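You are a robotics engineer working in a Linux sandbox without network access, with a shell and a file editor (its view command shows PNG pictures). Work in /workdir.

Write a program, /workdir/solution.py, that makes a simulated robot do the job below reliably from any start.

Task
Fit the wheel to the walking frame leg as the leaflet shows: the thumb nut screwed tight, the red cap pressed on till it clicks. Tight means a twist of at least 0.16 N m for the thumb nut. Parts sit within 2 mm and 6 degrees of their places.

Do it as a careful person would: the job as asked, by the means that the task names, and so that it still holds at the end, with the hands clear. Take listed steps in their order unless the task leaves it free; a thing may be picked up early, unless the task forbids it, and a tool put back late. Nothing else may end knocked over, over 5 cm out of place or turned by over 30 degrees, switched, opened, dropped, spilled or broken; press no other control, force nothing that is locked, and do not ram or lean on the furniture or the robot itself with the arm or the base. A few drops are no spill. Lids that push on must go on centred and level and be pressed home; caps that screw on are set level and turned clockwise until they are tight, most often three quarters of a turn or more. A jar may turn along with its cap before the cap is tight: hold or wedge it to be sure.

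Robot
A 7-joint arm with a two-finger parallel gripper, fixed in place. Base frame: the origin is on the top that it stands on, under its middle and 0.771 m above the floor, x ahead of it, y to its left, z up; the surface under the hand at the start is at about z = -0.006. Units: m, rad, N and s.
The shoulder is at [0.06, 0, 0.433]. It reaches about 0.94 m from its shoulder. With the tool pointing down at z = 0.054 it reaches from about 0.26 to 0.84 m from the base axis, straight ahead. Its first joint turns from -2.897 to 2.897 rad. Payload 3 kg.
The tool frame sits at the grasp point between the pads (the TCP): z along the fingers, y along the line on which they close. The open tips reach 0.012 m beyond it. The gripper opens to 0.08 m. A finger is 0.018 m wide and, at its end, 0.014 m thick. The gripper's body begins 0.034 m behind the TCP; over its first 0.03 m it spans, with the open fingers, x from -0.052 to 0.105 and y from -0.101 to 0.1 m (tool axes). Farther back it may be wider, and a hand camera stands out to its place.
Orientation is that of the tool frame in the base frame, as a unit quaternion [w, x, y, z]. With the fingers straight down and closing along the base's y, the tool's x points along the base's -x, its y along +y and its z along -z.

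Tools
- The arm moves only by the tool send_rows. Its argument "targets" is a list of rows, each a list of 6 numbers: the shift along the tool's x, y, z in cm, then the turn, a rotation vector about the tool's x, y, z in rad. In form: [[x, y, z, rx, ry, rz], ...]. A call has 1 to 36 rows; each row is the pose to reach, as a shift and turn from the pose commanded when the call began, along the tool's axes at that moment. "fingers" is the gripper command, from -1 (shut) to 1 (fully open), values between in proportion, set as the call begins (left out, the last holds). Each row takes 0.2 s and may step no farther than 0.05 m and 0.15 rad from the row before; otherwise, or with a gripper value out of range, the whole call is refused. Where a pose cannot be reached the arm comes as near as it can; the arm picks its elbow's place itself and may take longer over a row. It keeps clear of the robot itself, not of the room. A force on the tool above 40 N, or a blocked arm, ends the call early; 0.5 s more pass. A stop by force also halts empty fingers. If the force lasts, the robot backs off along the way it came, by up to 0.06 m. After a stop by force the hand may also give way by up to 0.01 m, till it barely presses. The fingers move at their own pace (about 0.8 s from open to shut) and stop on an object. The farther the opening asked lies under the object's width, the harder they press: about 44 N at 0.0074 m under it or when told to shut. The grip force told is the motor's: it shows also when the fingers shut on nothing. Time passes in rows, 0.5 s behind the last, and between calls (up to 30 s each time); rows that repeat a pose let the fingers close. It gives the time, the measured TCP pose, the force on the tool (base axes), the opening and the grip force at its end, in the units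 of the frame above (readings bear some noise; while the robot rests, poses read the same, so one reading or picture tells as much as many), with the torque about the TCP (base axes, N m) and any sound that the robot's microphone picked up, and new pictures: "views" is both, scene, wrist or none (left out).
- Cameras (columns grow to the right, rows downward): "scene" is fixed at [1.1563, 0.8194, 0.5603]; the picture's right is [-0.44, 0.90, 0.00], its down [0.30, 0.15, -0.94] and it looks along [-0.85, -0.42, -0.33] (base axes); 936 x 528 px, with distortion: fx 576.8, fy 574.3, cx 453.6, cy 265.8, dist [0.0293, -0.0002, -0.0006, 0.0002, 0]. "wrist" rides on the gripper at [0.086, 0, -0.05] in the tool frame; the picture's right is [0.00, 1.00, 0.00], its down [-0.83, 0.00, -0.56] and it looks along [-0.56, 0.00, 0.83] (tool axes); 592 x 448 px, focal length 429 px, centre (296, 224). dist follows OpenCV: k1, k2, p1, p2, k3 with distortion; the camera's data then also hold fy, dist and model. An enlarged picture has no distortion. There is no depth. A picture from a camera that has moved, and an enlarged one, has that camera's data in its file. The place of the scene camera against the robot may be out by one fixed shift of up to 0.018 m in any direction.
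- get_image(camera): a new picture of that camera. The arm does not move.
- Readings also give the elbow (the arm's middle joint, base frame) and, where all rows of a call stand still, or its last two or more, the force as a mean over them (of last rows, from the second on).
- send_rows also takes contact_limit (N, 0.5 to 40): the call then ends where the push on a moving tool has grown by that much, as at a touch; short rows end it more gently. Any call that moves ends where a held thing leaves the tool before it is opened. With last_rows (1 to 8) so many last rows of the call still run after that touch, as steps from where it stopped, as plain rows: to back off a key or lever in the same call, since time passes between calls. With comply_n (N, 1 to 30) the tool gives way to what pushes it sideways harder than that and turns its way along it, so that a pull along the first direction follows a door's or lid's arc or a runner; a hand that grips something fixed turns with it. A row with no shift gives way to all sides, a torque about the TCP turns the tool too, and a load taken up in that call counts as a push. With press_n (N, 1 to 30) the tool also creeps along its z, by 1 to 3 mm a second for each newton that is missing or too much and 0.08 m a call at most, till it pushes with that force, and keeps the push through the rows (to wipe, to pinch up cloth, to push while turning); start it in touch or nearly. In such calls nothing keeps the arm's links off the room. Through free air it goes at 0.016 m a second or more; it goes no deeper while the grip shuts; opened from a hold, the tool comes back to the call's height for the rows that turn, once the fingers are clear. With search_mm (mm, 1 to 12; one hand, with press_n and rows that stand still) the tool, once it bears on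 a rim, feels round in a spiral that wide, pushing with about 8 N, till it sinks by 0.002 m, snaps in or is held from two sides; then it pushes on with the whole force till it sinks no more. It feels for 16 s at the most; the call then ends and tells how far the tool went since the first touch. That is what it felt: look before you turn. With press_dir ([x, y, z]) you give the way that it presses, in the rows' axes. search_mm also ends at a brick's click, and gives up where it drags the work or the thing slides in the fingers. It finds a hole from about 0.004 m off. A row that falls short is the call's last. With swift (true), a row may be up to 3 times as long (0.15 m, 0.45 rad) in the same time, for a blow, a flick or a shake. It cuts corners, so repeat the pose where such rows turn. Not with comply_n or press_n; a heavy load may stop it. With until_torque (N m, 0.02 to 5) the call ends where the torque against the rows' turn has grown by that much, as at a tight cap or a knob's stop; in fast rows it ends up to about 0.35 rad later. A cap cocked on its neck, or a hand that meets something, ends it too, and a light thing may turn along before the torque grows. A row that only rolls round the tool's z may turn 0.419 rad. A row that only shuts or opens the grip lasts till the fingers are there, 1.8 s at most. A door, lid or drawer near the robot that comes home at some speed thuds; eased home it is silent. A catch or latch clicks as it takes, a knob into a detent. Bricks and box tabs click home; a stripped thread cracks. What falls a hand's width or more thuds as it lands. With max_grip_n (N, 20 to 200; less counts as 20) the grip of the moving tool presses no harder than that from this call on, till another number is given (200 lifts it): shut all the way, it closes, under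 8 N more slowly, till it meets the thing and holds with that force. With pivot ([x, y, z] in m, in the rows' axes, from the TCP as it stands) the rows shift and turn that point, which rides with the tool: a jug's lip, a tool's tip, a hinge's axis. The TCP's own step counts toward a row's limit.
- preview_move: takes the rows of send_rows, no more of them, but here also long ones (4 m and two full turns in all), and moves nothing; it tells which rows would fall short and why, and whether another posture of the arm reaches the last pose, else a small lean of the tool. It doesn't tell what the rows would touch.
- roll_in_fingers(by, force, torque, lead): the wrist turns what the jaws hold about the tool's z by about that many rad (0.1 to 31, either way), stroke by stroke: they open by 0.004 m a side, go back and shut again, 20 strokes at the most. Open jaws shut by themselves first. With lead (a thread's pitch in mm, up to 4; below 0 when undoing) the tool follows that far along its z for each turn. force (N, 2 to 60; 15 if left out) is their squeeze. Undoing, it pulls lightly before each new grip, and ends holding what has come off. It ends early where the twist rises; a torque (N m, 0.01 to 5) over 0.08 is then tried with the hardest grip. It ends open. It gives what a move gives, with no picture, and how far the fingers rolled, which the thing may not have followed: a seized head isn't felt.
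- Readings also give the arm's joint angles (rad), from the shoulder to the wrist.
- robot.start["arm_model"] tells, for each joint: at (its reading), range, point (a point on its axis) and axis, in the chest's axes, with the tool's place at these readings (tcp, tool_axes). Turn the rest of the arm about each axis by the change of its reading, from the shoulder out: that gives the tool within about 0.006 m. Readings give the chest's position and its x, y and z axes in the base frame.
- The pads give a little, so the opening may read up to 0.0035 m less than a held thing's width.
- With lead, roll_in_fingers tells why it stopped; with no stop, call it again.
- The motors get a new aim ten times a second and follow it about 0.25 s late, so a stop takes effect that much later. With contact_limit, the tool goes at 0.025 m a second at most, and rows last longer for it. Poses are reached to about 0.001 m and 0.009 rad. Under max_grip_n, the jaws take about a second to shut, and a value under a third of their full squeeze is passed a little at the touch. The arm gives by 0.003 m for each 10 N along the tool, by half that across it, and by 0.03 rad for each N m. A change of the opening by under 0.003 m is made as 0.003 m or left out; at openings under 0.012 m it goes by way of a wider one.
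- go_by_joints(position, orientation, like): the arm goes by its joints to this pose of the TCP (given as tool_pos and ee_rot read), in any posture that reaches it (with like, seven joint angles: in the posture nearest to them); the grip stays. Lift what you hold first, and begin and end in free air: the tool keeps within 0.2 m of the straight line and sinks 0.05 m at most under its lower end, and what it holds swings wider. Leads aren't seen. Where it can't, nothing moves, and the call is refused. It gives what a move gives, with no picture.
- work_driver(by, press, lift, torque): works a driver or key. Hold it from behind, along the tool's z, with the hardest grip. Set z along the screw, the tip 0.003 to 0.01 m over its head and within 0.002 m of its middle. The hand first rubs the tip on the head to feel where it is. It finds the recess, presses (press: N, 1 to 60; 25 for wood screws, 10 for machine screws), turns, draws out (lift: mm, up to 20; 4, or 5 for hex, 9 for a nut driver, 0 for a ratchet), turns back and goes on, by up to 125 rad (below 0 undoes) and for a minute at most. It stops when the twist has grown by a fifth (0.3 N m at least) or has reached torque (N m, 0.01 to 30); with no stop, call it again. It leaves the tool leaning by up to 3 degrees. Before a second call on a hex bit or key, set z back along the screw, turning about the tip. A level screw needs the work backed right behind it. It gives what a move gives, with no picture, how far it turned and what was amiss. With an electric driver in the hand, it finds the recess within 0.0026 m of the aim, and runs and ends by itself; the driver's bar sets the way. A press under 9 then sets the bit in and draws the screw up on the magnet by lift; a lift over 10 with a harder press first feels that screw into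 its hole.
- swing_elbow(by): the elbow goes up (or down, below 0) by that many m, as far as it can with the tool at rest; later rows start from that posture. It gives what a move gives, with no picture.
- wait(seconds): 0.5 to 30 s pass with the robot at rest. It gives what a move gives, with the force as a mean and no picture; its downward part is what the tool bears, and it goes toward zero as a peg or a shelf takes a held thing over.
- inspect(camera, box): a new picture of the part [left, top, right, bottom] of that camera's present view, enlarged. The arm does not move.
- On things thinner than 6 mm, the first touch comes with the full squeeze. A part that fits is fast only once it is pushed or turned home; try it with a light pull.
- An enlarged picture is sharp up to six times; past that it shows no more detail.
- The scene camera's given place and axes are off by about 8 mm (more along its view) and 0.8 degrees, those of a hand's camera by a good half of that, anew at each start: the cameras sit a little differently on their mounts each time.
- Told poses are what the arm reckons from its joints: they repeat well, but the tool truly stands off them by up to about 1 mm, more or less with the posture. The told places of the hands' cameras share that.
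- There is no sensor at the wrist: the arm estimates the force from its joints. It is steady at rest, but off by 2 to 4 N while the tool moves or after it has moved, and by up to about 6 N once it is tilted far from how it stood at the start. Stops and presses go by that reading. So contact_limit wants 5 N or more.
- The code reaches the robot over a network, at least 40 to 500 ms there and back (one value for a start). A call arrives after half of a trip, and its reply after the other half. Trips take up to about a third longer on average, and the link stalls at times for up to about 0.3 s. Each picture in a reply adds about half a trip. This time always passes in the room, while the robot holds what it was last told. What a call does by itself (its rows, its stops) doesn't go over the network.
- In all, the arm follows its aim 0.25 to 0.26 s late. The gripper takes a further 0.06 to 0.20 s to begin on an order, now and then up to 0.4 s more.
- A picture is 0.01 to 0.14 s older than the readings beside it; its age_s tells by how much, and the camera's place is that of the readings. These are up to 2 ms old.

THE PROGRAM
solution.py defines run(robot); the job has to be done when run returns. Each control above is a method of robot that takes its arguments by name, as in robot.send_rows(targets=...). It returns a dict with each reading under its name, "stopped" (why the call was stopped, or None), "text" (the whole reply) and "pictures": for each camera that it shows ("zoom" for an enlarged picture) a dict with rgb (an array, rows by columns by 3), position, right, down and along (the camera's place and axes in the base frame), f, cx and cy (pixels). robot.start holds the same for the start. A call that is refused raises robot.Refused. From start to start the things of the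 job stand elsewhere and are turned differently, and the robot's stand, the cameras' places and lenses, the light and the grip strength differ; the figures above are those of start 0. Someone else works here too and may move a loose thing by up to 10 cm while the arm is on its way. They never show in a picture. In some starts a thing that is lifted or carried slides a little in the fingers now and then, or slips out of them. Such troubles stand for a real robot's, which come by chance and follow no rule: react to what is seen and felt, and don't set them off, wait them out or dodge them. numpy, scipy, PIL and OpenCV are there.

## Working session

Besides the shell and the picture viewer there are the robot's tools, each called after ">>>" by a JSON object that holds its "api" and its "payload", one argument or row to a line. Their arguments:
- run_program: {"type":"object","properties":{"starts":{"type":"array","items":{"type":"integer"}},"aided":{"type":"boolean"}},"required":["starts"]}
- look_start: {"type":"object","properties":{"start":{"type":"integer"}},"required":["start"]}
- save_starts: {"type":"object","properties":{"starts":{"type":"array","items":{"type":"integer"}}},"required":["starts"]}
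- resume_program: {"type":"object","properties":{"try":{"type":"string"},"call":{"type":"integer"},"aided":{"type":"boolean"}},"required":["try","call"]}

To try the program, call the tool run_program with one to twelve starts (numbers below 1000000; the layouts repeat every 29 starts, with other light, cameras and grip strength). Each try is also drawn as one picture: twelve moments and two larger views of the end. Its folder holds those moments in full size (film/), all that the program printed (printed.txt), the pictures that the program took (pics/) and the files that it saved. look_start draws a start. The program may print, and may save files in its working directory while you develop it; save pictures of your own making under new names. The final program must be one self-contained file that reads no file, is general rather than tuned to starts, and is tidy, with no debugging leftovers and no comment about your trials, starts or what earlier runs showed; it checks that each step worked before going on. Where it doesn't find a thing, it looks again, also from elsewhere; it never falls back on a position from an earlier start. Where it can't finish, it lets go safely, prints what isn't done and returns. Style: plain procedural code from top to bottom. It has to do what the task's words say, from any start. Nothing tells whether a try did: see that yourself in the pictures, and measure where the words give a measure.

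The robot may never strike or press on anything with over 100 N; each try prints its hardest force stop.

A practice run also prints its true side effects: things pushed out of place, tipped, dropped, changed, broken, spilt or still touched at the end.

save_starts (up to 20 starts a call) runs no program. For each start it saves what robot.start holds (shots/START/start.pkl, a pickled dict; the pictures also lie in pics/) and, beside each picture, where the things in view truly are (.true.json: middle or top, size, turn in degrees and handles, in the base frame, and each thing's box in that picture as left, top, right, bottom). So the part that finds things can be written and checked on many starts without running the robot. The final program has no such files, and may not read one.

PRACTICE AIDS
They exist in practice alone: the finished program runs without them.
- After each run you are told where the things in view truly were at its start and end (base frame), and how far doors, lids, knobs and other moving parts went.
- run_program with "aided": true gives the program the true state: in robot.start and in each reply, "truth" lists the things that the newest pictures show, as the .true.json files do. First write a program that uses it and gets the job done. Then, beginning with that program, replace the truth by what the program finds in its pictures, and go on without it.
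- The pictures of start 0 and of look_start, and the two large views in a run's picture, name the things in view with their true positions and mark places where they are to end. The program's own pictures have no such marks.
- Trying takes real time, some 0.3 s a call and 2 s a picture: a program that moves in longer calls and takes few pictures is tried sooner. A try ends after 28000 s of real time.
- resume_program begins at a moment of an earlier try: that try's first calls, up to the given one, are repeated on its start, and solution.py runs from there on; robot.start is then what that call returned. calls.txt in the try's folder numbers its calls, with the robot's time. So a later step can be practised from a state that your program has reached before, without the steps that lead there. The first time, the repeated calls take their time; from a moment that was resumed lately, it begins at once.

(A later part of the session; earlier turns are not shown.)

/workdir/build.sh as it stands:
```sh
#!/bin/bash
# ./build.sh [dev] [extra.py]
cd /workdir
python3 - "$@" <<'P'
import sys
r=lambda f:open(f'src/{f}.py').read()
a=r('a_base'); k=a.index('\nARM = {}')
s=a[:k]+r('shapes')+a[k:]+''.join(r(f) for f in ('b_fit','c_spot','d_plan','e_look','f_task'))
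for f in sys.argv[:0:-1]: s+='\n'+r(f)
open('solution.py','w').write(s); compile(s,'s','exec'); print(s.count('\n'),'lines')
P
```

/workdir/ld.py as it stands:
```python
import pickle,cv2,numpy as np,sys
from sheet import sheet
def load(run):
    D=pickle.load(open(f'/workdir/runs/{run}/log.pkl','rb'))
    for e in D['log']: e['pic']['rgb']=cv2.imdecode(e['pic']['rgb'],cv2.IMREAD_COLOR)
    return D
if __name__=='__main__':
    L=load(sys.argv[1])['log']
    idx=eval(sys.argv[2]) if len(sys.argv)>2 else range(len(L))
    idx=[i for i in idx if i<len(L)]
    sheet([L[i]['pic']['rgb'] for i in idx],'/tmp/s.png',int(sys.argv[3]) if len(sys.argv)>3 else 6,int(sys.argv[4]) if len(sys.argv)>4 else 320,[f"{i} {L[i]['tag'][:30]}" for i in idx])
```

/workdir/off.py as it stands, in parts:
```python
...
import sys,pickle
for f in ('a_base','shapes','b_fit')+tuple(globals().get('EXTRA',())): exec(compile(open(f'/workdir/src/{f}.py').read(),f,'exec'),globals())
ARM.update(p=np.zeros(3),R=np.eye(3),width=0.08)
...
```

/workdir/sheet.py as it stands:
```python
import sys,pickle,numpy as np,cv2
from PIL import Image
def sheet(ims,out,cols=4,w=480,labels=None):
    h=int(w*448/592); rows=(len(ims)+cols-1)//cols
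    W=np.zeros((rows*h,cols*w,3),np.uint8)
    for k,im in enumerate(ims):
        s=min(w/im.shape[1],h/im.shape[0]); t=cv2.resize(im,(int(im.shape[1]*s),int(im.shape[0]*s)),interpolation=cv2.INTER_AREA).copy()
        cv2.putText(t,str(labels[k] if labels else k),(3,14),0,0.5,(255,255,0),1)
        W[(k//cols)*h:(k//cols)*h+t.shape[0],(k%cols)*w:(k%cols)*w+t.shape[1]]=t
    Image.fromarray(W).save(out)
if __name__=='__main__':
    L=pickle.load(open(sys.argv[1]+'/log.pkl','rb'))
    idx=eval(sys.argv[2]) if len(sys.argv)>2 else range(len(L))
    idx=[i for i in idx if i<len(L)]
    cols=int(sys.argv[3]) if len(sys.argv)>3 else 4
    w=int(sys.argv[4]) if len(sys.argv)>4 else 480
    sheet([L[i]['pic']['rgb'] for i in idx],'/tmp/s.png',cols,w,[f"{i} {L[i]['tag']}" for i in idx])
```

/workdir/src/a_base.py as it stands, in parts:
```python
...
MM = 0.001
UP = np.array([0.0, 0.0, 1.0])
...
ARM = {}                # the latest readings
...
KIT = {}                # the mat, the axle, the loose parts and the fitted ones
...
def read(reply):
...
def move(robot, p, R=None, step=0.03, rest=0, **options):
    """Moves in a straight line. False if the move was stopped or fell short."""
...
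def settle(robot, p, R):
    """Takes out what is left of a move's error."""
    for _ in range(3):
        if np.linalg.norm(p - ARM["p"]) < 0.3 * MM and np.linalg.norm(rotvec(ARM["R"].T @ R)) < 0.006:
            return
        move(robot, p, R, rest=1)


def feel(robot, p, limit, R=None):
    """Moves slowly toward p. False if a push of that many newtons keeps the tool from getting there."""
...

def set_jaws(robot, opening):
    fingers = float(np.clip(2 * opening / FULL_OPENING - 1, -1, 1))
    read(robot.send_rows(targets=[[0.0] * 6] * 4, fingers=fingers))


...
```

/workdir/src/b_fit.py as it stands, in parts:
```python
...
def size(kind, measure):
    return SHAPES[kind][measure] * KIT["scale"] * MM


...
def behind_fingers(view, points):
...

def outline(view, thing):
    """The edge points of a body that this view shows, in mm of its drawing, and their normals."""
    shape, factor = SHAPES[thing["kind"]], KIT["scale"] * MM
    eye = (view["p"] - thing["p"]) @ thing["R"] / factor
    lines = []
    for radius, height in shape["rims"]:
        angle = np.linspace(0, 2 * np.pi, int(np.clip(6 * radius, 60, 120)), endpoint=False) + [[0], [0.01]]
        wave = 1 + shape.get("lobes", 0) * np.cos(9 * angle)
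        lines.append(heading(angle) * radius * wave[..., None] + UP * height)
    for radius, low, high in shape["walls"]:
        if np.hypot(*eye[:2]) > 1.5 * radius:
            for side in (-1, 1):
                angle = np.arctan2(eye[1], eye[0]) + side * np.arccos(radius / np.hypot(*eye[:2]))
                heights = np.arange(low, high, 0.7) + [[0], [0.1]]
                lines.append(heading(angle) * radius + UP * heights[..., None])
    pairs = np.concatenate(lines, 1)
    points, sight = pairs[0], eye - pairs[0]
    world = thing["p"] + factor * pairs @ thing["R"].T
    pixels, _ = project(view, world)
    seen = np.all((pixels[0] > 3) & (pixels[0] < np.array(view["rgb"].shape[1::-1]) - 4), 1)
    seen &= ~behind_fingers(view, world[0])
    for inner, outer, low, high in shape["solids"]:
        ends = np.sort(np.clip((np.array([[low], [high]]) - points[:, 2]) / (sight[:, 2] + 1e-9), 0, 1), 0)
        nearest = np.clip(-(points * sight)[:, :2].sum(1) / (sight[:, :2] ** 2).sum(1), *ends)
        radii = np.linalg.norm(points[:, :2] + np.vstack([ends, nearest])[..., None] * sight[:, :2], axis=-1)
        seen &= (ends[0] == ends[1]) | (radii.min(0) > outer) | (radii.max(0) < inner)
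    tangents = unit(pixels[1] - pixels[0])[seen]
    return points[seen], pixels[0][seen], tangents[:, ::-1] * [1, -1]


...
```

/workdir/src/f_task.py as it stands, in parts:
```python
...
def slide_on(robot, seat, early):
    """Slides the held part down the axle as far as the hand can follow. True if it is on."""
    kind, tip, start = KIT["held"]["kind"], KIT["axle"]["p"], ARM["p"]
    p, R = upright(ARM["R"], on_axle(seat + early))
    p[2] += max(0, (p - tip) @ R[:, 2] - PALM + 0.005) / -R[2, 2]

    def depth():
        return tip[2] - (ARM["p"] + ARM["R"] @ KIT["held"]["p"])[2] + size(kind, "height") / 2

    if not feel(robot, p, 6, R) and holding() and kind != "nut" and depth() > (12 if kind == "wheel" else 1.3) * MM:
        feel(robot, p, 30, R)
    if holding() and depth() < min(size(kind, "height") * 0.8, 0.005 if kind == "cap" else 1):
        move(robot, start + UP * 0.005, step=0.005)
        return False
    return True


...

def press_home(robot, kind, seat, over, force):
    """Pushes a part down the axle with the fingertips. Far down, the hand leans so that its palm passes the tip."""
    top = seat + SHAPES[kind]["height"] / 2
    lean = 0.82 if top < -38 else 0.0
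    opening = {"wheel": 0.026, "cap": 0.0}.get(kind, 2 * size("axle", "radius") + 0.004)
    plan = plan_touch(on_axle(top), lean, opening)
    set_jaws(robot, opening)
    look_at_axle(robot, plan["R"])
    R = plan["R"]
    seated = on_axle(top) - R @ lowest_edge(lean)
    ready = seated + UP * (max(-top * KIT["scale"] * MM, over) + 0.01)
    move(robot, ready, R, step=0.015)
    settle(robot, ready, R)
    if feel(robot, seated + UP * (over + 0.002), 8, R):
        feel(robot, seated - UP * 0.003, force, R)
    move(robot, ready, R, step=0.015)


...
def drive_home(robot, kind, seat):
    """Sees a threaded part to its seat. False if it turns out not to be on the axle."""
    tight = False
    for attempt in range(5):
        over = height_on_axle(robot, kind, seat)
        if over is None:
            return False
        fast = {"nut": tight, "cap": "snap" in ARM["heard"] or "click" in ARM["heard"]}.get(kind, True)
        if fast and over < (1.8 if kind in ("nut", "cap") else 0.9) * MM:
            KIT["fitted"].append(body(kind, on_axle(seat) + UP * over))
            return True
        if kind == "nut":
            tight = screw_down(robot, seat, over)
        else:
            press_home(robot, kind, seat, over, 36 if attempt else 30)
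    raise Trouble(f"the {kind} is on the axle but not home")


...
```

```bash
cd /workdir && grep -v '^  #' runs/011_start1/out.txt | cut -c1-220
```

```text
>> measure_kit
>> survey
FIT pic 1 fit_lying<scan<survey washer sup 0.79 p [ 0.6098 -0.0901  0.0146] tilt 0.0 d [-0.8, 1.2, 4.8] err [-5.2, -0.1, 9.6] truetilt 0 cpu 0.3
FIT pic 2 fit_lying<scan<survey nut sup 0.75 p [ 0.6098 -0.0022  0.011 ] tilt 1.5 d [-0.9, -0.9, 2.6] err [-4.2, -1.2, 8.0] truetilt 0 cpu 0.5
FIT pic 3 fit_lying<scan<survey cap sup 0.84 p [ 0.6692 -0.123   0.008 ] tilt 0.5 d [2.5, -3.7, 1.3] err [-4.8, -1.0, 5.0] truetilt 0 cpu 0.2
FIT pic 4 fit_lying<scan<survey spacer sup 0.83 p [ 0.4927 -0.0942  0.0079] tilt 0.3 d [0.0, -2.9, 3.4] err [-3.3, -0.2, 6.9] truetilt 0 cpu 0.3
FIT pic 6 fit_lying<scan<survey bearing sup 0.74 p [ 0.2834 -0.0607  0.0042] tilt 8.9 d [-0.3, -0.0, 0.6] err [-3.6, -0.7, 5.2] truetilt 0 cpu 0.3
FIT pic 7 fit_lying<scan<survey bearing sup 0.73 p [ 0.3371 -0.0821  0.0084] tilt 1.1 d [0.4, 0.6, 4.7] err [-3.9, -0.1, 9.4] truetilt 0 cpu 0.5
FIT pic 9 fit_lying<scan<survey wheel sup 0.88 p [ 0.7766 -0.0041  0.0193] tilt 0.3 d [2.3, 0.9, 2.6] err [-5.4, -1.1, 6.3] truetilt 0 cpu 0.4
>> search
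<< search = None
<< survey = .
>> find_axle .
FIT pic 10 fit_axle<find_axle<measure_kit axle sup 0.84 p [0.5233 0.0143 0.1088] tilt 0.3 d [0.3, -13.5, 0.8] err [-2.8, -5.5, 3.8] truetilt 0 cpu 0.1
FIT pic 11 fit_axle<find_axle<measure_kit axle sup 0.76 p [0.5216 0.0179 0.1075] tilt 0.7 d [-1.8, 3.6, -1.3] err [-4.6, -1.8, 2.5] truetilt 0 cpu 0.1
FIT pic 12 fit_axle<find_axle<measure_kit axle sup 0.81 p [0.5215 0.0233 0.1099] tilt 0.2 d [-0.1, 5.4, 2.4] err [-4.7, 3.5, 4.9] truetilt 0 cpu 0.1
<< find_axle = .
>> calibrate_on <washer [ 0.6098 -0.0901  0.0146]>
FIT pic 13 fit_lying<calibrate_on<measure_kit washer sup 0.75 p [ 0.6145 -0.0946  0.0105] tilt 0.4 d [4.7, -4.5, -4.1] err [-0.5, -4.6, 5.5] truetilt 0 cpu 0.3
FIT pic 14 fit_lying<calibrate_on<measure_kit washer sup 0.81 p [ 0.6155 -0.0927  0.0119] tilt 0.8 d [1.0, 1.8, 1.5] err [0.5, -2.7, 6.9] truetilt 0 cpu 0.3
FIT pic 15 fit_lying<calibrate_on<measure_kit washer sup 0.79 p [ 0.6119 -0.0916  0.012 ] tilt 3.1 d [-3.6, 1.1, 0.1] err [-3.1, -1.6, 7.0] truetilt 0 cpu 0.3
FIT pic 16 fit_lying<calibrate_on<measure_kit washer sup 0.85 p [ 0.6083 -0.0887  0.0092] tilt 0.3 d [-3.7, 2.9, -2.8] err [-6.7, 1.3, 4.2] truetilt 0 cpu 0.3
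FIT pic 17 fit_lying<calibrate_on<measure_kit washer sup 0.82 p [ 0.6135 -0.0844  0.0094] tilt 1.1 d [5.3, 4.3, 0.2] err [-1.5, 5.6, 4.4] truetilt 0 cpu 0.3
FIT pic 18 fit_lying<calibrate_on<measure_kit washer sup 0.79 p [ 0.614  -0.0846  0.009 ] tilt 0.2 d [0.4, -0.2, -0.4] err [-1.0, 5.4, 4.0] truetilt 0 cpu 0.3
<< calibrate_on = True
   fix [ 1.6069  1.4234  4.9337 -2.8009 -1.2955 -6.4738] scale 1.012836359117891
<< measure_kit = None
   fix [ 1.6069  1.4234  4.9337 -2.8009 -1.2955 -6.4738] scale 1.012836359117891
   part washer [ 0.6138 -0.0897  0.0051] err [-1.2, 0.3, 0.1] truetilt 0
   part nut [ 0.6132 -0.0007  0.0014] err [-0.8, 0.3, -1.6] truetilt 0
   part cap [ 0.6742 -0.1227 -0.0013] err [0.2, -0.7, -4.3] truetilt 0
   part spacer [ 0.4952 -0.0946 -0.0019] err [-0.8, -0.6, -2.9] truetilt 0
   part bearing [ 0.2856 -0.0609 -0.0057] err [-1.4, -0.9, -4.7] truetilt 0
   part bearing [ 0.3402 -0.0822 -0.0013] err [-0.8, -0.2, -0.3] truetilt 0
   part wheel [ 0.7818 -0.0029  0.0107] err [-0.2, 0.1, -2.3] truetilt 0
   part axle [0.526  0.019  0.1043] err [-0.1, -0.8, -0.7] truetilt 0
   mat [ 0.5228 -0.0151  0.    ] [0.3184 0.1058] -0.005130312052270478
>> fit_part spacer -73.7 3
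>> pick <spacer [ 0.4952 -0.0946 -0.0019]> .
>> reach_for <spacer [ 0.4952 -0.0946 -0.0019]> .
FIT pic 19 fit_lying<reach_for<pick spacer sup 0.88 p [ 0.4963 -0.0942  0.0004] tilt 0.3 d [1.1, 0.4, 2.3] err [0.3, -0.2, -0.6] truetilt 0 cpu 0.2
<< reach_for = <spacer [ 0.4963 -0.0942  0.0004]> <plan cost 0.09 p [ 0.4963 -0.0942  0.008 ] yaw 118 lean 0>
>> look_in_hand
FIT pic 20 look_in_hand<pick<fit_part spacer sup 0.89 p [ 0.4966 -0.0943  0.0497] tilt 0.3 d [0.3, 0.2, 0.1] err [-0.4, -0.3, -1.3] truetilt 0 cpu 0.1
<< look_in_hand = True
   held [0.1602 0.104  7.7691] axis [ 0.0049 -0.003  -1.    ]
<< pick = True
>> put_on_axle spacer -73.7 3
>> hover .
FIT pic 21 fit_axle<look_at_axle<hover axle sup 0.79 p [0.5259 0.0189 0.1043] tilt 0.1 d [-0.2, -0.1, 0.0] err [-0.3, -0.9, -0.7] truetilt 0 cpu 0.0
>> look_in_hand
FIT pic 22 look_in_hand<hover<put_on_axle spacer sup 0.82 p [0.5258 0.0192 0.115 ] tilt 0.3 d [-0.0, 0.1, 0.3] err [-0.2, 0.2, -1.0] truetilt 0 cpu 0.1
<< look_in_hand = True
   held [0.2126 0.1582 7.4927] axis [ 0.004  -0.0049 -1.    ]
<< hover = True
>> slide_on -73.7 3
<< slide_on = True
<< put_on_axle = True
>> drive_home spacer -73.7
>> height_on_axle spacer -73.7
FIT pic 23 fit_axle<look_at_axle<height_on_axle axle sup 0.78 p [0.5253 0.0186 0.1043] tilt 0.0 d [-0.5, -0.3, 0.0] err [-0.8, -1.2, -0.7] truetilt 0 cpu 0.0
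FIT pic 24 height_on_axle<drive_home<fit_part spacer sup 0.47 p [0.5252 0.0184 0.0296] tilt 0.4 d [-0.2, -0.1, -37.4] err [0.2, -0.6, -0.4] truetilt 0 cpu 0.3
<< height_on_axle = -4.329e-05
<< drive_home = True
<< fit_part = None
>> fit_part bearing -64 3
>> pick <bearing [ 0.3402 -0.0822 -0.0013]> .
>> reach_for <bearing [ 0.3402 -0.0822 -0.0013]> .
FIT pic 25 fit_lying<reach_for<pick bearing sup 0.86 p [ 0.3407 -0.0819 -0.0012] tilt 0.2 d [0.6, 0.3, 0.1] err [-0.3, 0.1, -0.2] truetilt 0 cpu 0.2
<< reach_for = <bearing [ 0.3407 -0.0819 -0.0012]> <plan cost 0.09 p [ 0.3408 -0.0819  0.0078] yaw 114 lean -0>
>> look_in_hand
FIT pic 26 look_in_hand<pick<fit_part bearing sup 0.87 p [ 0.3404 -0.0806  0.0479] tilt 0.4 d [0.3, -0.1, -0.2] err [-0.6, 0.4, -1.1] truetilt 0 cpu 0.1
<< look_in_hand = True
   held [0.4193 0.1062 9.3093] axis [ 0.0054  0.0019 -1.    ]
<< pick = True
>> put_on_axle bearing -64 3
>> hover .
FIT pic 27 fit_axle<look_at_axle<hover axle sup 0.83 p [0.5254 0.019  0.1042] tilt 0.2 d [0.0, 0.4, -0.0] err [-0.8, -0.8, -0.8] truetilt 0 cpu 0.0
>> look_in_hand
FIT pic 28 look_in_hand<hover<put_on_axle bearing sup 0.86 p [0.5253 0.0193 0.114 ] tilt 0.3 d [-0.0, 0.1, 0.6] err [0.3, 0.3, -0.0] truetilt 0 cpu 0.1
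<< look_in_hand = True
   held [0.476  0.1623 8.727 ] axis [ 0.0053  0.0012 -1.    ]
<< hover = True
>> slide_on -64 3
<< slide_on = True
<< put_on_axle = True
>> drive_home bearing -64
>> height_on_axle bearing -64
FIT pic 29 fit_axle<look_at_axle<height_on_axle axle sup 0.84 p [0.5254 0.0188 0.1043] tilt 0.2 d [0.1, -0.1, 0.0] err [-0.7, -0.9, -0.7] truetilt 0 cpu 0.0
FIT pic 30 height_on_axle<drive_home<fit_part bearing sup 0.64 p [0.5257 0.0193 0.0854] tilt 0.1 d [0.3, 0.4, 13.6] err [-0.3, 0.3, -0.6] truetilt 0 cpu 0.4
<< height_on_axle = 0.046
>> press_home bearing -64 0.046 30
FIT pic 31 fit_axle<look_at_axle<press_home axle sup 0.77 p [0.5252 0.019  0.1042] tilt 0.3 d [-0.2, 0.2, -0.0] err [-1.0, -0.7, -0.8] truetilt 0 cpu 0.0
<< press_home = None
>> height_on_axle bearing -64
FIT pic 32 fit_axle<look_at_axle<height_on_axle axle sup 0.82 p [0.5256 0.0187 0.1042] tilt 0.2 d [0.4, -0.3, -0.0] err [-0.6, -1.1, -0.8] truetilt 0 cpu 0.0
FIT pic 33 height_on_axle<drive_home<fit_part bearing sup 0.73 p [0.5256 0.0187 0.0443] tilt 6.2 d [0.1, 0.0, -27.5] err [-0.4, -0.3, -0.7] truetilt 7 cpu 0.2
<< height_on_axle = 0.004901
>> press_home bearing -64 0.004901 36
FIT pic 34 fit_axle<look_at_axle<press_home axle sup 0.83 p [0.5252 0.0189 0.1043] tilt 0.1 d [-0.4, 0.2, 0.0] err [-1.0, -0.8, -0.7] truetilt 0 cpu 0.0
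<< press_home = None
>> height_on_axle bearing -64
FIT pic 35 fit_axle<look_at_axle<height_on_axle axle sup 0.82 p [0.5254 0.0188 0.1042] tilt 0.2 d [0.2, -0.1, -0.0] err [-0.7, -1.0, -0.8] truetilt 0 cpu 0.0
FIT pic 36 height_on_axle<drive_home<fit_part bearing sup 0.68 p [0.5255 0.0187 0.0422] tilt 0.5 d [0.1, -0.1, -29.7] err [-0.5, 0.7, 0.2] truetilt 1 cpu 0.4
<< height_on_axle = 0.002747
>> press_home bearing -64 0.002747 36
FIT pic 37 fit_axle<look_at_axle<press_home axle sup 0.83 p [0.5255 0.0186 0.1043] tilt 0.1 d [0.1, -0.2, 0.0] err [-0.7, -1.1, -0.7] truetilt 0 cpu 0.0
<< press_home = None
>> height_on_axle bearing -64
FIT pic 38 fit_axle<look_at_axle<height_on_axle axle sup 0.82 p [0.5255 0.0186 0.1042] tilt 0.1 d [0.0, -0.1, -0.0] err [-0.6, -1.2, -0.8] truetilt 0 cpu 0.0
FIT pic 39 height_on_axle<drive_home<fit_part bearing sup 0.70 p [0.5255 0.0185 0.042 ] tilt 1.5 d [0.0, -0.1, -29.9] err [-0.5, 0.5, -0.0] truetilt 2 cpu 0.1
<< height_on_axle = 0.002533
>> press_home bearing -64 0.002533 36
FIT pic 40 fit_axle<look_at_axle<press_home axle sup 0.84 p [0.5251 0.0187 0.1043] tilt 0.1 d [-0.5, 0.1, -0.0] err [-1.1, -1.1, -0.7] truetilt 0 cpu 0.0
<< press_home = None
>> height_on_axle bearing -64
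FIT pic 41 fit_axle<look_at_axle<height_on_axle axle sup 0.82 p [0.5255 0.0188 0.1042] tilt 0.1 d [0.5, 0.1, -0.0] err [-0.6, -1.0, -0.8] truetilt 0 cpu 0.0
FIT pic 42 height_on_axle<drive_home<fit_part bearing sup 0.70 p [0.5256 0.0187 0.0414] tilt 1.5 d [0.1, -0.1, -30.4] err [-0.4, 0.7, -0.6] truetilt 2 cpu 0.4
<< height_on_axle = 0.00201
>> press_home bearing -64 0.00201 36
FIT pic 43 fit_axle<look_at_axle<press_home axle sup 0.83 p [0.525  0.0189 0.1043] tilt 0.1 d [-0.6, 0.1, 0.0] err [-1.2, -0.9, -0.7] truetilt 0 cpu 0.0
<< press_home = None
>> let_go
<< let_go = None
```

```bash
cd /workdir && awk '/>> slide_on -64/,0' runs/011_start1/out.txt | grep -E 'feel|press_home|height_on_axle =' | grep -v travel | cut -c1-330 | sed 's/real=[0-9]* //; s/q \[[^]]*\]//' | head -50
```

```text
  #179 send_r move<feel<slide_on<put_on_axle t=244.7 [0.5266, 0.0184, 0.1149] F [-1.2, -0.1, 1.0] Mz -0.02  w 0.0239 {'contact_limit': 6} stopped in row 4: the force on the tool changed by as much as was asked; the commanded pose now lies on the ro
  #180 send_r move<feel<slide_on<put_on_axle t=245.8 [0.5264, 0.0184, 0.1143] F [-1.0, 0.4, -1.1] Mz -0.09  w 0.0239 {'contact_limit': 6} stopped in row 2: the force on the tool changed by as much as was asked; the commanded pose now lies on the ro
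  #181 send_r move<feel<slide_on<put_on_axle t=248.5 [0.5279, 0.019, 0.0838] F [-2.2, -3.8, 19.9] Mz 0.09  w 0.0243 {'contact_limit': 30} 
<< height_on_axle = 0.046
>> press_home bearing -64 0.046 30
  #191 send_r set_jaws<press_home<drive_home<fit_part t=260.3 [0.5298, 0.0167, 0.1727] F [-0.2, 0.1, 0.3] Mz 0.0  w 0.0133 {'fingers': -0.663} 
  #197 picture 31 close_picture<look_at_axle<press_home<drive_home
FIT pic 31 fit_axle<look_at_axle<press_home axle sup 0.77 p [0.5252 0.019  0.1042] tilt 0.3 d [-0.2, 0.2, -0.0] err [-1.0, -0.7, -0.8] truetilt 0 cpu 0.0
  #198 send_r move<press_home<drive_home<fit_part t=268.1 [0.5276, 0.0188, 0.1293] F [-1.2, -1.1, -0.8] Mz -0.07  w 0.0133 {} 
  #199 send_r move<settle<press_home<drive_home t=269.1 [0.528, 0.0187, 0.1286] F [-1.3, 0.4, -0.5] Mz -0.02  w 0.0133 {} 
  #200 send_r move<settle<press_home<drive_home t=270.3 [0.528, 0.0185, 0.1288] F [-1.2, 0.6, -0.3] Mz -0.01  w 0.0133 {} 
  #201 send_r move<settle<press_home<drive_home t=271.3 [0.5277, 0.0184, 0.1295] F [-0.4, 0.4, 0.6] Mz -0.06  w 0.0133 {} 
  #202 send_r move<feel<press_home<drive_home t=273.2 [0.527, 0.0191, 0.1063] F [-1.3, 1.4, 0.0] Mz 0.21  w 0.0133 {'contact_limit': 8} 
  #203 send_r move<feel<press_home<drive_home t=276.4 [0.5305, 0.0189, 0.0633] F [-3.5, 0.6, 23.8] Mz 0.01  w 0.0133 {'contact_limit': 30} 
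  #204 send_r move<press_home<drive_home<fit_part t=278.1 [0.5256, 0.0184, 0.1203] F [-0.1, -1.3, -0.1] Mz -0.1  w 0.0133 {} 
<< press_home = None
<< height_on_axle = 0.004901
>> press_home bearing -64 0.004901 36
  #212 send_r set_jaws<press_home<drive_home<fit_part t=286.4 [0.53, 0.0171, 0.1733] F [0.5, 0.2, -0.2] Mz 0.0  w 0.0133 {'fingers': -0.663} 
  #218 picture 34 close_picture<look_at_axle<press_home<drive_home
FIT pic 34 fit_axle<look_at_axle<press_home axle sup 0.83 p [0.5252 0.0189 0.1043] tilt 0.1 d [-0.4, 0.2, 0.0] err [-1.0, -0.8, -0.7] truetilt 0 cpu 0.0
  #219 send_r move<press_home<drive_home<fit_part t=294.2 [0.5279, 0.0189, 0.1287] F [0.3, -0.5, -0.8] Mz -0.11  w 0.0133 {} 
  #220 send_r move<settle<press_home<drive_home t=295.2 [0.5281, 0.0187, 0.1294] F [0.1, 1.2, -1.5] Mz 0.03  w 0.0133 {} 
  #221 send_r move<settle<press_home<drive_home t=296.3 [0.5278, 0.0178, 0.1283] F [0.2, 0.5, -1.8] Mz 0.06  w 0.0133 {} 
  #222 send_r move<settle<press_home<drive_home t=297.3 [0.5278, 0.0193, 0.1298] F [-0.4, 0.7, -0.9] Mz 0.07  w 0.0133 {} 
  #223 send_r move<feel<press_home<drive_home t=301.4 [0.5278, 0.0194, 0.0644] F [-0.7, 1.4, -1.1] Mz 0.06  w 0.0133 {'contact_limit': 8} 
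  #224 send_r move<feel<press_home<drive_home t=302.6 [0.5297, 0.0177, 0.0611] F [-1.5, 1.0, 15.2] Mz 0.02  w 0.0133 {'contact_limit': 36} 
  #225 send_r move<press_home<drive_home<fit_part t=304.3 [0.5255, 0.0185, 0.1229] F [1.0, 0.7, -2.0] Mz -0.07  w 0.0133 {} 
<< press_home = None
<< height_on_axle = 0.002747
>> press_home bearing -64 0.002747 36
  #233 send_r set_jaws<press_home<drive_home<fit_part t=312.9 [0.5297, 0.0174, 0.1737] F [0.0, 0.0, -0.2] Mz 0.0  w 0.0133 {'fingers': -0.663} 
  #239 picture 37 close_picture<look_at_axle<press_home<drive_home
FIT pic 37 fit_axle<look_at_axle<press_home axle sup 0.83 p [0.5255 0.0186 0.1043] tilt 0.1 d [0.1, -0.2, 0.0] err [-0.7, -1.1, -0.7] truetilt 0 cpu 0.0
  #240 send_r move<press_home<drive_home<fit_part t=320.7 [0.5283, 0.0184, 0.1292] F [1.0, 0.5, -1.6] Mz 0.05  w 0.0133 {} 
  #241 send_r move<feel<press_home<drive_home t=324.7 [0.5271, 0.0182, 0.0629] F [-0.3, 1.2, -1.3] Mz 0.1  w 0.0133 {'contact_limit': 8} 
  #242 send_r move<feel<press_home<drive_home t=325.8 [0.5306, 0.0178, 0.0608] F [-1.1, -0.2, 13.0] Mz 0.02  w 0.0133 {'contact_limit': 36} 
  #243 send_r move<press_home<drive_home<fit_part t=327.4 [0.5266, 0.0184, 0.1235] F [-0.6, 0.5, -1.2] Mz -0.14  w 0.0133 {} 
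<< press_home = None
<< height_on_axle = 0.002533
>> press_home bearing -64 0.002533 36
  #251 send_r set_jaws<press_home<drive_home<fit_part t=335.7 [0.5303, 0.017, 0.173] F [-0.7, -0.2, -0.4] Mz 0.01  w 0.0133 {'fingers': -0.663} 
  #257 picture 40 close_picture<look_at_axle<press_home<drive_home
FIT pic 40 fit_axle<look_at_axle<press_home axle sup 0.84 p [0.5251 0.0187 0.1043] tilt 0.1 d [-0.5, 0.1, -0.0] err [-1.1, -1.1, -0.7] truetilt 0 cpu 0.0
  #258 send_r move<press_home<drive_home<fit_part t=343.8 [0.5278, 0.0182, 0.1289] F [2.1, -0.3, -0.7] Mz -0.1  w 0.0133 {} 
  #259 send_r move<settle<press_home<drive_home t=344.8 [0.5273, 0.0184, 0.1288] F [0.1, -0.3, -0.7] Mz -0.08  w 0.0133 {} 
  #260 send_r move<settle<press_home<drive_home t=345.9 [0.5269, 0.0186, 0.1284] F [0.4, 0.1, -1.7] Mz 0.0  w 0.0133 {} 
  #261 send_r move<settle<press_home<drive_home t=346.9 [0.528, 0.0182, 0.1295] F [-0.1, -0.6, -1.6] Mz -0.09  w 0.0133 {} 
  #262 send_r move<feel<press_home<drive_home t=351.0 [0.5281, 0.0183, 0.063] F [0.1, 1.2, -1.5] Mz 0.08  w 0.0133 {'contact_limit': 8} 
  #263 send_r move<feel<press_home<drive_home t=352.0 [0.5283, 0.018, 0.0601] F [-4.1, -0.6, 18.1] Mz 0.0  w 0.0133 {'contact_limit': 36} 
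```

```bash
cd /workdir && awk '/>> slide_on -64/,0' runs/011_start0/out.txt | grep -E 'feel|height_on_axle' | grep -v travel | grep -v picture| grep -v "axle sup" | cut -c1-330 | sed 's/real=[0-9]* //; s/q \[[^]]*\]//' | head -50; python3 ld.py 011_start1 "[24,30,33,36,42,43]" 3 500
```

```text
  #188 send_r move<feel<slide_on<put_on_axle t=238.6 [0.2715, 0.4315, 0.1163] F [-0.1, -1.9, -0.2] Mz 0.06  w 0.0231 {'contact_limit': 6} stopped in row 3: the force on the tool changed by as much as was asked; the commanded pose now lies on the ro
  #189 send_r move<feel<slide_on<put_on_axle t=239.8 [0.2715, 0.4315, 0.116] F [0.7, -2.4, -1.6] Mz -0.04  w 0.0231 {'contact_limit': 6} stopped in row 2: the force on the tool changed by as much as was asked; the commanded pose now lies on the ro
  #190 send_r move<feel<slide_on<put_on_axle t=242.7 [0.2721, 0.4313, 0.0891] F [-0.8, -2.4, -3.0] Mz 0.04  w 0.0231 {'contact_limit': 30} stopped in row 11: the force on the tool changed by as much as was asked; the commanded pose now lies on the r
  #191 send_r move<feel<slide_on<put_on_axle t=244.3 [0.2721, 0.4319, 0.0871] F [-6.5, -8.1, 22.3] Mz -0.02  w 0.0231 {'contact_limit': 30} 
>> height_on_axle bearing -64
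FIT pic 37 height_on_axle<drive_home<fit_part bearing sup 0.66 p [0.2721 0.4315 0.0781] tilt 0.8 d [0.1, -0.0, 4.7] err [0.1, 0.5, 1.1] truetilt 1 cpu 0.4
<< height_on_axle = 0.03634
  #212 send_r move<feel<press_home<drive_home t=270.1 [0.2729, 0.4334, 0.0983] F [-0.1, -0.5, -1.2] Mz 0.24  w 0.0129 {'contact_limit': 8} 
  #213 send_r move<feel<press_home<drive_home t=271.9 [0.2743, 0.4364, 0.0941] F [-0.6, -1.2, 2.6] Mz 0.21  w 0.0129 {'contact_limit': 30} stopped in row 5: the force on the tool changed by as much as was asked; the commanded pose now lies on the ro
  #214 send_r move<feel<press_home<drive_home t=273.5 [0.2745, 0.4369, 0.0938] F [0.4, -1.0, 2.4] Mz 0.16  w 0.0129 {'contact_limit': 30} stopped in row 4: the force on the tool changed by as much as was asked; the commanded pose now lies on the ro
>> height_on_axle bearing -64
FIT pic 40 height_on_axle<drive_home<fit_part bearing sup 0.56 p [0.272  0.4314 0.0759] tilt 6.1 d [0.1, 0.3, 2.5] err [-0.0, 0.4, -0.1] truetilt 8 cpu 0.4
<< height_on_axle = 0.03413
  #232 send_r move<feel<press_home<drive_home t=295.8 [0.273, 0.4327, 0.0968] F [1.1, -0.1, -0.4] Mz 0.08  w 0.0129 {'contact_limit': 8} 
  #233 send_r move<feel<press_home<drive_home t=298.5 [0.2743, 0.4351, 0.0655] F [-0.5, -3.6, 23.7] Mz 0.25  w 0.0129 {'contact_limit': 36} 
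>> height_on_axle bearing -64
FIT pic 43 height_on_axle<drive_home<fit_part bearing sup 0.61 p [0.272  0.4311 0.0478] tilt 5.9 d [-0.1, 0.0, -25.6] err [0.0, 0.1, 0.8] truetilt 8 cpu 0.4
<< height_on_axle = 0.006061
  #253 send_r move<feel<press_home<drive_home t=325.0 [0.273, 0.434, 0.0686] F [0.8, 0.0, -0.5] Mz 0.13  w 0.0129 {'contact_limit': 8} 
  #254 send_r move<feel<press_home<drive_home t=326.2 [0.2733, 0.4345, 0.0651] F [-0.7, -8.0, 23.9] Mz 0.07  w 0.0129 {'contact_limit': 36} 
>> height_on_axle bearing -64
FIT pic 46 height_on_axle<drive_home<fit_part bearing sup 0.61 p [0.2719 0.4314 0.0471] tilt 5.9 d [-0.1, 0.2, -26.2] err [-0.1, 0.4, 0.1] truetilt 8 cpu 0.4
<< height_on_axle = 0.005378
  #274 send_r move<feel<press_home<drive_home t=352.7 [0.2733, 0.4343, 0.0673] F [0.5, -0.3, -0.9] Mz 0.17  w 0.0129 {'contact_limit': 8} 
  #275 send_r move<feel<press_home<drive_home t=354.0 [0.2731, 0.4345, 0.0647] F [-4.0, -5.7, 21.4] Mz 0.24  w 0.0129 {'contact_limit': 36} 
>> height_on_axle bearing -64
FIT pic 49 height_on_axle<drive_home<fit_part bearing sup 0.61 p [0.2719 0.4315 0.0472] tilt 5.8 d [-0.1, -0.0, -26.2] err [-0.1, 0.5, 1.2] truetilt 8 cpu 0.4
<< height_on_axle = 0.005415
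  #295 send_r move<feel<press_home<drive_home t=380.5 [0.2728, 0.4337, 0.0678] F [0.2, -0.4, -1.5] Mz 0.24  w 0.0129 {'contact_limit': 8} 
  #296 send_r move<feel<press_home<drive_home t=381.9 [0.273, 0.4342, 0.0638] F [-5.1, -9.5, 23.8] Mz 0.15  w 0.0129 {'contact_limit': 36} 
```

View /tmp/s.png

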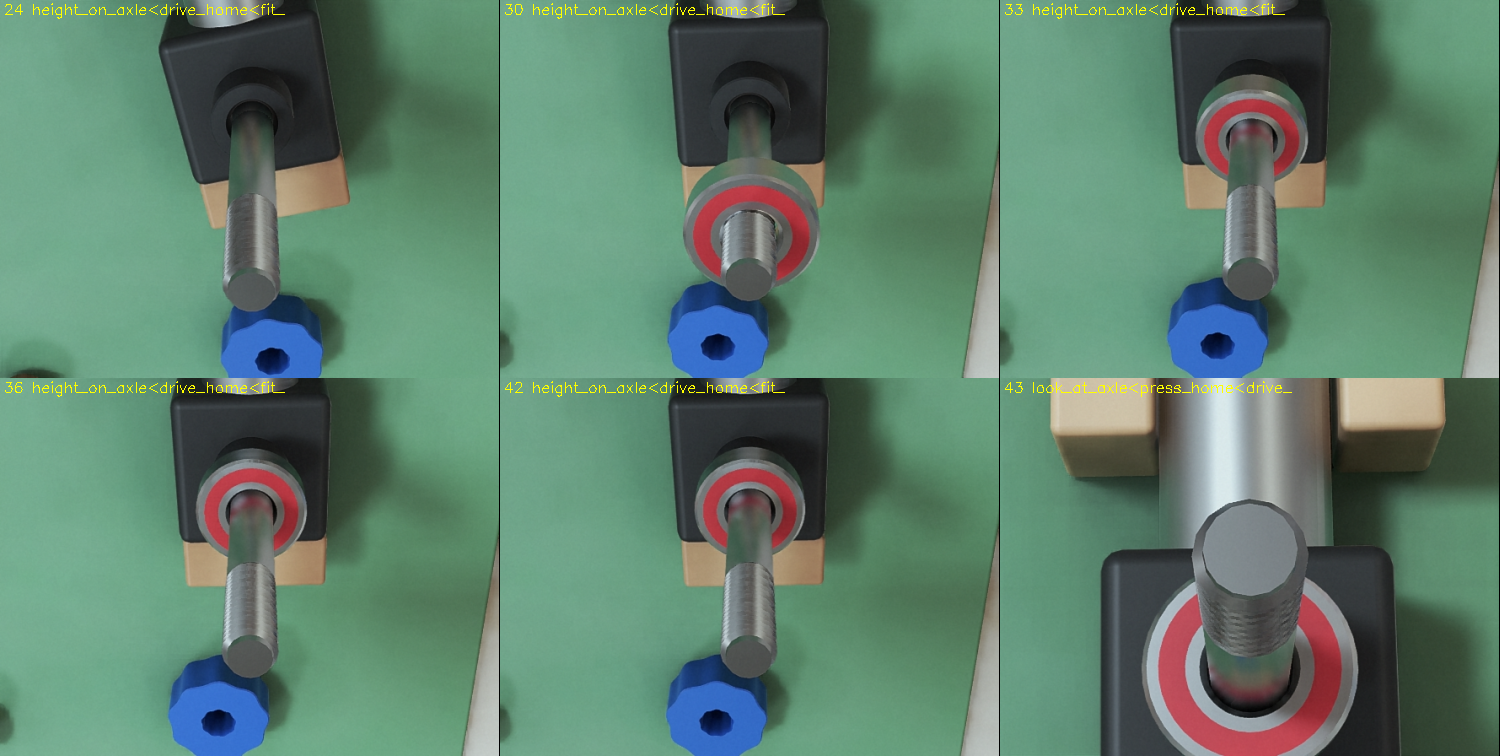

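```bash
cd /workdir && python3 - <<'E'
import re
def sub(f,a,b):
    s=open(f'src/{f}.py').read(); assert s.count(a)==1,(f,a,s.count(a)); open(f'src/{f}.py','w').write(s.replace(a,b))
sub('a_base','''def set_jaws(''','''def push(robot, p, R, force):
    """Pushes straight down to p, or up to that force, in short steps that take out the arm's sideways give."""
    rest, slid = ARM["force"][2], 0.0
    for _ in range(40):
        height, room = ARM["p"][2], force - (ARM["force"][2] - rest)
        aim = np.r_[p[:2], max(p[2], height - np.clip(1.5 * slid, 0.0025, 0.006))]
        if room < 3 or height - p[2] < 0.7 * MM or not move(robot, aim, R, step=0.003, contact_limit=max(room, 6)):
            return
        slid = height - ARM["p"][2]


def set_jaws(''')
sub('f_task','''        feel(robot, p, 30, R)
''','''        push(robot, p, R, 33)
''')
sub('f_task','''    settle(robot, ready, R)
    if feel(robot, seated + UP * (over + 0.002), 8, R):
        feel(robot, seated - UP * 0.003, force, R)
    move(robot, ready, R, step=0.015)''','''    if feel(robot, seated + UP * (over + 0.002), 8, R):
        push(robot, seated - UP * 0.003, R, 35)
    move(robot, ready + UP * 0.01, R, step=0.015)''')
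sub('f_task','def press_home(robot, kind, seat, over, force):','def press_home(robot, kind, seat, over):')
sub('f_task','press_home(robot, kind, seat, over, 36 if attempt else 30)','press_home(robot, kind, seat, over)')
sub('f_task','for attempt in range(5):','for _ in range(5):')
sub('b_fit','''def outline(''','''def behind_axle(view, points):
    tip, sight = KIT["axle"]["p"], view["p"] - points
    nearest = ((tip - points) * sight)[:, :2].sum(1) / (sight[:, :2] ** 2).sum(1)
    share = np.clip(nearest, 0, np.maximum((tip[2] - points[:, 2]) / sight[:, 2], 0))
    passing = np.linalg.norm((points + share[:, None] * sight - tip)[:, :2], axis=1)
    return (share > 0) & (passing < size("axle", "radius"))


def outline(''')
sub('b_fit','''    seen &= ~behind_fingers(view, world[0])
''','''    seen &= ~behind_fingers(view, world[0])
    if KIT["calibrated"] and thing["kind"] != "axle":
        seen &= ~behind_axle(view, world[0])
''')
E
cat > sub.py <<'E'
def sub(f,a,b):
    s=open(f'/workdir/src/{f}.py').read(); assert s.count(a)==1,(f,a,s.count(a)); open(f'/workdir/src/{f}.py','w').write(s.replace(a,b))
E
./build.sh dev
```

```text
1373 lines
```

>>> {"api": "run_program", "payload": {
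  "starts": [0,1,2,3],
  "aided": true
}}

```text
start 0: the program ran to its end; ended at 581 s after 455 calls; force stops 0; side effects: none; picture: runs/012_start0/film.png
truly, at the start (base frame, m): walking frame leg middle [0.19, 0.33, 0.051], turned 51.0 degrees; axle spacer middle [0.328, 0.276, 0.002], turned 38.0 degrees; ball bearing middle [0.259, 0.263, 0.002], turned -92.0 degrees; frame wheel middle [0.443, 0.624, 0.015], turned -35.0 degrees; ball bearing middle [0.3, 0.232, 0.0], turned 43.0 degrees; thick washer middle [0.408, 0.441, 0.007], turned 51.0 degrees; thumb nut middle [0.393, 0.366, 0.005], turned 123.0 degrees; axle cap middle [0.49, 0.504, 0.005], turned -29.0 degrees; crusher lever middle [0.142, 0.571, 0.138], turned to 80.0 degrees (shut 0.0, open 80.0); wheel jig middle [0.297, 0.41, 0.007], turned 51.0 degrees; tablet crusher middle [0.188, 0.628, 0.027], turned 141.0 degrees; left hearing aid middle [0.0, 0.507, 0.003], turned 51.0 degrees; hearing aid dish middle [0.014, 0.525, 0.001], turned 51.0 degrees
truly, at the end (base frame, m): walking frame leg middle [0.184, 0.324, 0.051], turned 51.0 degrees; frame wheel middle [0.267, 0.424, 0.056], turned -21.0 degrees; ball bearing middle [0.267, 0.424, 0.071], turned -92.0 degrees; thick washer middle [0.408, 0.441, 0.007], turned 51.0 degrees; thumb nut middle [0.441, 0.49, 0.005], turned -147.0 degrees; axle cap middle [0.49, 0.504, 0.005], turned -29.0 degrees; crusher lever middle [0.142, 0.571, 0.138], turned to 80.0 degrees (shut 0.0, open 80.0); wheel jig middle [0.297, 0.41, 0.007], turned 51.0 degrees; tablet crusher middle [0.188, 0.628, 0.027], turned 141.0 degrees; right hearing aid middle [0.029, 0.543, 0.003], turned 51.0 degrees; hearing aid dish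 middle [0.014, 0.525, 0.001], turned 51.0 degrees; left hearing aid middle [0.0, 0.507, 0.003], turned 51.0 degrees; tablet middle [0.361, 0.713, 0.001], turned 141.0 degrees; comb middle [-0.033, 0.357, -0.003], turned 49.0 degrees; tablet middle [0.33, 0.738, 0.001], turned 141.0 degrees; sunday lid middle [0.229, 0.77, 0.018], turned to -0.0 degrees (shut 0.0, open 115.0)
truly, parts that move: crusher lever turns from 0 (shut) to 80 (open) degrees: 80 at the start, 80 to 80 on the way, 80 at the end; sunday lid turns from 0 (shut) to 115 (open) degrees: -0 at the start, -0 to -0 on the way, -0 at the end; top hearing drawer slides from 0 (shut) to 380 (open) mm: 47 at the start, 47 to 47 on the way, 47 at the end; top tablet drawer slides from 0 (shut) to 380 (open) mm: 59.3 at the start, 59.3 to 59.3 on the way, 59.3 at the end; saturday lid turns from 0 (shut) to 115 (open) degrees: -0 at the start, -0 to -0 on the way, -0 at the end; friday lid turns from 0 (shut) to 115 (open) degrees: -0 at the start, -0 to -0 on the way, -0 at the end; thursday lid turns from 0 (shut) to 115 (open) degrees: -0 at the start, -0 to -0 on the way, -0 at the end; wednesday lid turns from 0 (shut) to 115 (open) degrees: -0 at the start, -0 to -0 on the way, -0 at the end
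Not done: the bearing is on the axle but not home. Still to fit: bearing, washer, nut, cap.

start 1: the program ran to its end; ended at 248 s after 179 calls; force stops 0; side effects: none; picture: runs/012_start1/film.png
truly, at the start (base frame, m): walking frame leg middle [0.394, 0.029, 0.05], turned -4.0 degrees; axle spacer middle [0.496, -0.094, 0.001], turned -55.0 degrees; ball bearing middle [0.341, -0.082, -0.001], turned 161.0 degrees; frame wheel middle [0.782, -0.003, 0.013], turned 8.0 degrees; ball bearing middle [0.287, -0.06, -0.001], turned -4.0 degrees; thick washer middle [0.615, -0.09, 0.005], turned -4.0 degrees; thumb nut middle [0.614, -0.001, 0.003], turned 162.0 degrees; axle cap middle [0.674, -0.122, 0.003], turned 122.0 degrees; crusher lever middle [0.567, 0.204, 0.136], turned to 80.0 degrees (shut 0.0, open 80.0); right hearing aid middle [0.48, 0.281, 0.001], turned -4.0 degrees; hearing aid dish middle [0.457, 0.283, -0.001], turned -4.0 degrees; rechargeable battery middle [0.573, 0.364, 0.017], turned 86.0 degrees; tablet crusher middle [0.641, 0.199, 0.025], turned 86.0 degrees; hearing aid dryer start button middle [0.542, 0.434, 0.05], slid to -0.0 (shut 0.0, open 0.003); rechargeable battery middle [0.603, 0.362, 0.017], turned 86.0 degrees; hearing aid dryer lid middle [0.513, 0.496, 0.053], turned to -0.0 degrees (shut 0.0, open 105.0)
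truly, at the end (base frame, m): walking frame leg middle [0.394, 0.029, 0.05], turned -5.0 degrees; axle spacer middle [0.526, 0.018, 0.03], turned -47.0 degrees; ball bearing middle [0.341, -0.082, -0.001], turned 161.0 degrees; frame wheel middle [0.782, -0.003, 0.013], turned 8.0 degrees; ball bearing middle [0.287, -0.06, -0.001], turned -4.0 degrees; thick washer middle [0.615, -0.09, 0.005], turned -4.0 degrees; thumb nut middle [0.614, -0.001, 0.003], turned 162.0 degrees; axle cap middle [0.674, -0.122, 0.003], turned 122.0 degrees; crusher lever middle [0.567, 0.204, 0.136], turned to 80.0 degrees (shut 0.0, open 80.0); wheel jig middle [0.524, -0.015, 0.005], turned -4.0 degrees; tablet crusher middle [0.641, 0.199, 0.025], turned 86.0 degrees; right hearing aid middle [0.48, 0.281, 0.001], turned -4.0 degrees; hearing aid dish middle [0.457, 0.283, -0.001], turned -4.0 degrees; left hearing aid middle [0.434, 0.285, 0.001], turned -4.0 degrees; tablet middle [0.809, 0.105, -0.002], turned 86.0 degrees; tablet middle [0.812, 0.145, -0.002], turned 86.0 degrees
truly, parts that move: crusher lever turns from 0 (shut) to 80 (open) degrees: 80 at the start, 80 to 80 on the way, 80 at the end; hearing aid dryer start button slides from 0 (shut) to 3 (open) mm: -0 at the start, -0 to -0 on the way, -0 at the end; hearing aid dryer lid turns from 0 (shut) to 105 (open) degrees: -0 at the start, -0 to -0 on the way, -0 at the end; top tablet drawer slides from 0 (shut) to 380 (open) mm: 28.5 at the start, 28.5 to 28.5 on the way, 28.5 at the end; top hearing drawer slides from 0 (shut) to 380 (open) mm: 47 at the start, 47 to 47 on the way, 47 at the end
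Not done: the hand finds no room to take the bearing. Still to fit: bearing, wheel, bearing, washer, nut, cap.

start 2: the program ran to its end; ended at 768 s after 508 calls; force stops 0; side effects: none; picture: runs/012_start2/film.png
truly, at the start (base frame, m): walking frame leg middle [0.03, 0.406, 0.05], turned 75.0 degrees; axle spacer middle [0.154, 0.519, 0.001], turned -173.0 degrees; ball bearing middle [0.116, 0.35, -0.001], turned 75.0 degrees; frame wheel middle [0.219, 0.793, 0.013], turned -23.0 degrees; ball bearing middle [0.154, 0.327, -0.001], turned 108.0 degrees; thick washer middle [0.187, 0.603, 0.005], turned 75.0 degrees; thumb nut middle [0.145, 0.68, 0.003], turned 6.0 degrees; axle cap middle [0.047, 0.718, 0.002], turned -152.0 degrees; wheel jig middle [0.096, 0.526, 0.005], turned 75.0 degrees
truly, at the end (base frame, m): walking frame leg middle [0.029, 0.404, 0.05], turned 75.0 degrees; frame wheel middle [0.063, 0.532, 0.055], turned -8.0 degrees; ball bearing middle [0.063, 0.532, 0.071], turned -134.0 degrees; thick washer middle [0.064, 0.533, 0.077], turned 61.0 degrees; thumb nut middle [0.063, 0.533, 0.087], turned -30.0 degrees; axle cap middle [0.047, 0.718, 0.002], turned -152.0 degrees; crusher lever middle [-0.112, 0.608, 0.135], turned to 80.0 degrees (shut 0.0, open 80.0); wheel jig middle [0.096, 0.526, 0.005], turned 75.0 degrees; tablet crusher middle [-0.094, 0.679, 0.024], turned 165.0 degrees; right hearing aid middle [-0.203, 0.535, 0.0], turned 75.0 degrees; hearing aid dish middle [-0.209, 0.512, -0.002], turned 75.0 degrees; left hearing aid middle [-0.215, 0.49, 0.0], turned 75.0 degrees; tablet middle [0.028, 0.828, -0.002], turned 165.0 degrees; comb middle [-0.181, 0.34, -0.006], turned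 73.0 degrees; tablet middle [-0.011, 0.838, -0.002], turned 165.0 degrees; sunday lid middle [-0.116, 0.825, 0.015], turned to -0.0 degrees (shut 0.0, open 115.0)
truly, parts that move: crusher lever turns from 0 (shut) to 80 (open) degrees: 80 at the start, 80 to 80 on the way, 80 at the end; sunday lid turns from 0 (shut) to 115 (open) degrees: -0 at the start, -0 to -0 on the way, -0 at the end; top hearing drawer slides from 0 (shut) to 380 (open) mm: 0 at the start, 0 to 0 on the way, 0 at the end; top tablet drawer slides from 0 (shut) to 380 (open) mm: 0 at the start, 0 to 0 on the way, 0 at the end
Not done: the nut is on the axle but not home. Still to fit: nut, cap.

start 3: the program ran to its end; ended at 475 s after 350 calls; force stops 0; side effects: none; picture: runs/012_start3/film.png
truly, at the start (base frame, m): walking frame leg middle [0.152, 0.355, 0.049], turned 56.0 degrees; axle spacer middle [0.294, 0.341, 0.002], turned -9.0 degrees; ball bearing middle [0.228, 0.201, -0.004], turned -25.0 degrees; frame wheel middle [0.452, 0.608, 0.013], turned -22.0 degrees; ball bearing middle [0.246, 0.246, 0.0], turned 123.0 degrees; thick washer middle [0.358, 0.485, 0.006], turned 56.0 degrees; thumb nut middle [0.28, 0.523, 0.004], turned -112.0 degrees; axle cap middle [0.29, 0.451, 0.004], turned 174.0 degrees
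truly, at the end (base frame, m): walking frame leg middle [0.152, 0.354, 0.049], turned 56.0 degrees; ball bearing middle [0.23, 0.361, 0.0], turned -62.0 degrees; frame wheel middle [0.223, 0.461, 0.055], turned 38.0 degrees; ball bearing middle [0.223, 0.461, 0.04], turned 102.0 degrees; thick washer middle [0.358, 0.485, 0.006], turned 56.0 degrees; thumb nut middle [0.302, 0.596, 0.004], turned -112.0 degrees; axle cap middle [0.354, 0.563, 0.004], turned 174.0 degrees; wheel jig middle [0.251, 0.444, 0.006], turned 56.0 degrees; crusher lever middle [0.081, 0.589, 0.137], turned to 80.0 degrees (shut 0.0, open 80.0); tablet crusher middle [0.122, 0.65, 0.026], turned 146.0 degrees; right hearing aid middle [-0.029, 0.55, 0.002], turned 56.0 degrees; hearing aid dish middle [-0.042, 0.531, 0.0], turned 56.0 degrees; tablet middle [0.285, 0.751, -0.001], turned 146.0 degrees; tablet middle [0.252, 0.773, -0.001], turned 146.0 degrees; comb middle [-0.073, 0.359, -0.005], turned 54.0 degrees; tablet middle [0.31, 0.789, -0.001], turned 146.0 degrees
truly, parts that move: crusher lever turns from 0 (shut) to 80 (open) degrees: 80 at the start, 80 to 80 on the way, 80 at the end; sunday lid turns from 0 (shut) to 115 (open) degrees: -0 at the start, -0 to -0 on the way, -0 at the end; top hearing drawer slides from 0 (shut) to 380 (open) mm: 0 at the start, 0 to 0 on the way, 0 at the end; top tablet drawer slides from 0 (shut) to 380 (open) mm: 0 at the start, 0 to 0 on the way, 0 at the end
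Not done: the hand finds no room to take the bearing. Still to fit: bearing, washer, nut, cap.
```

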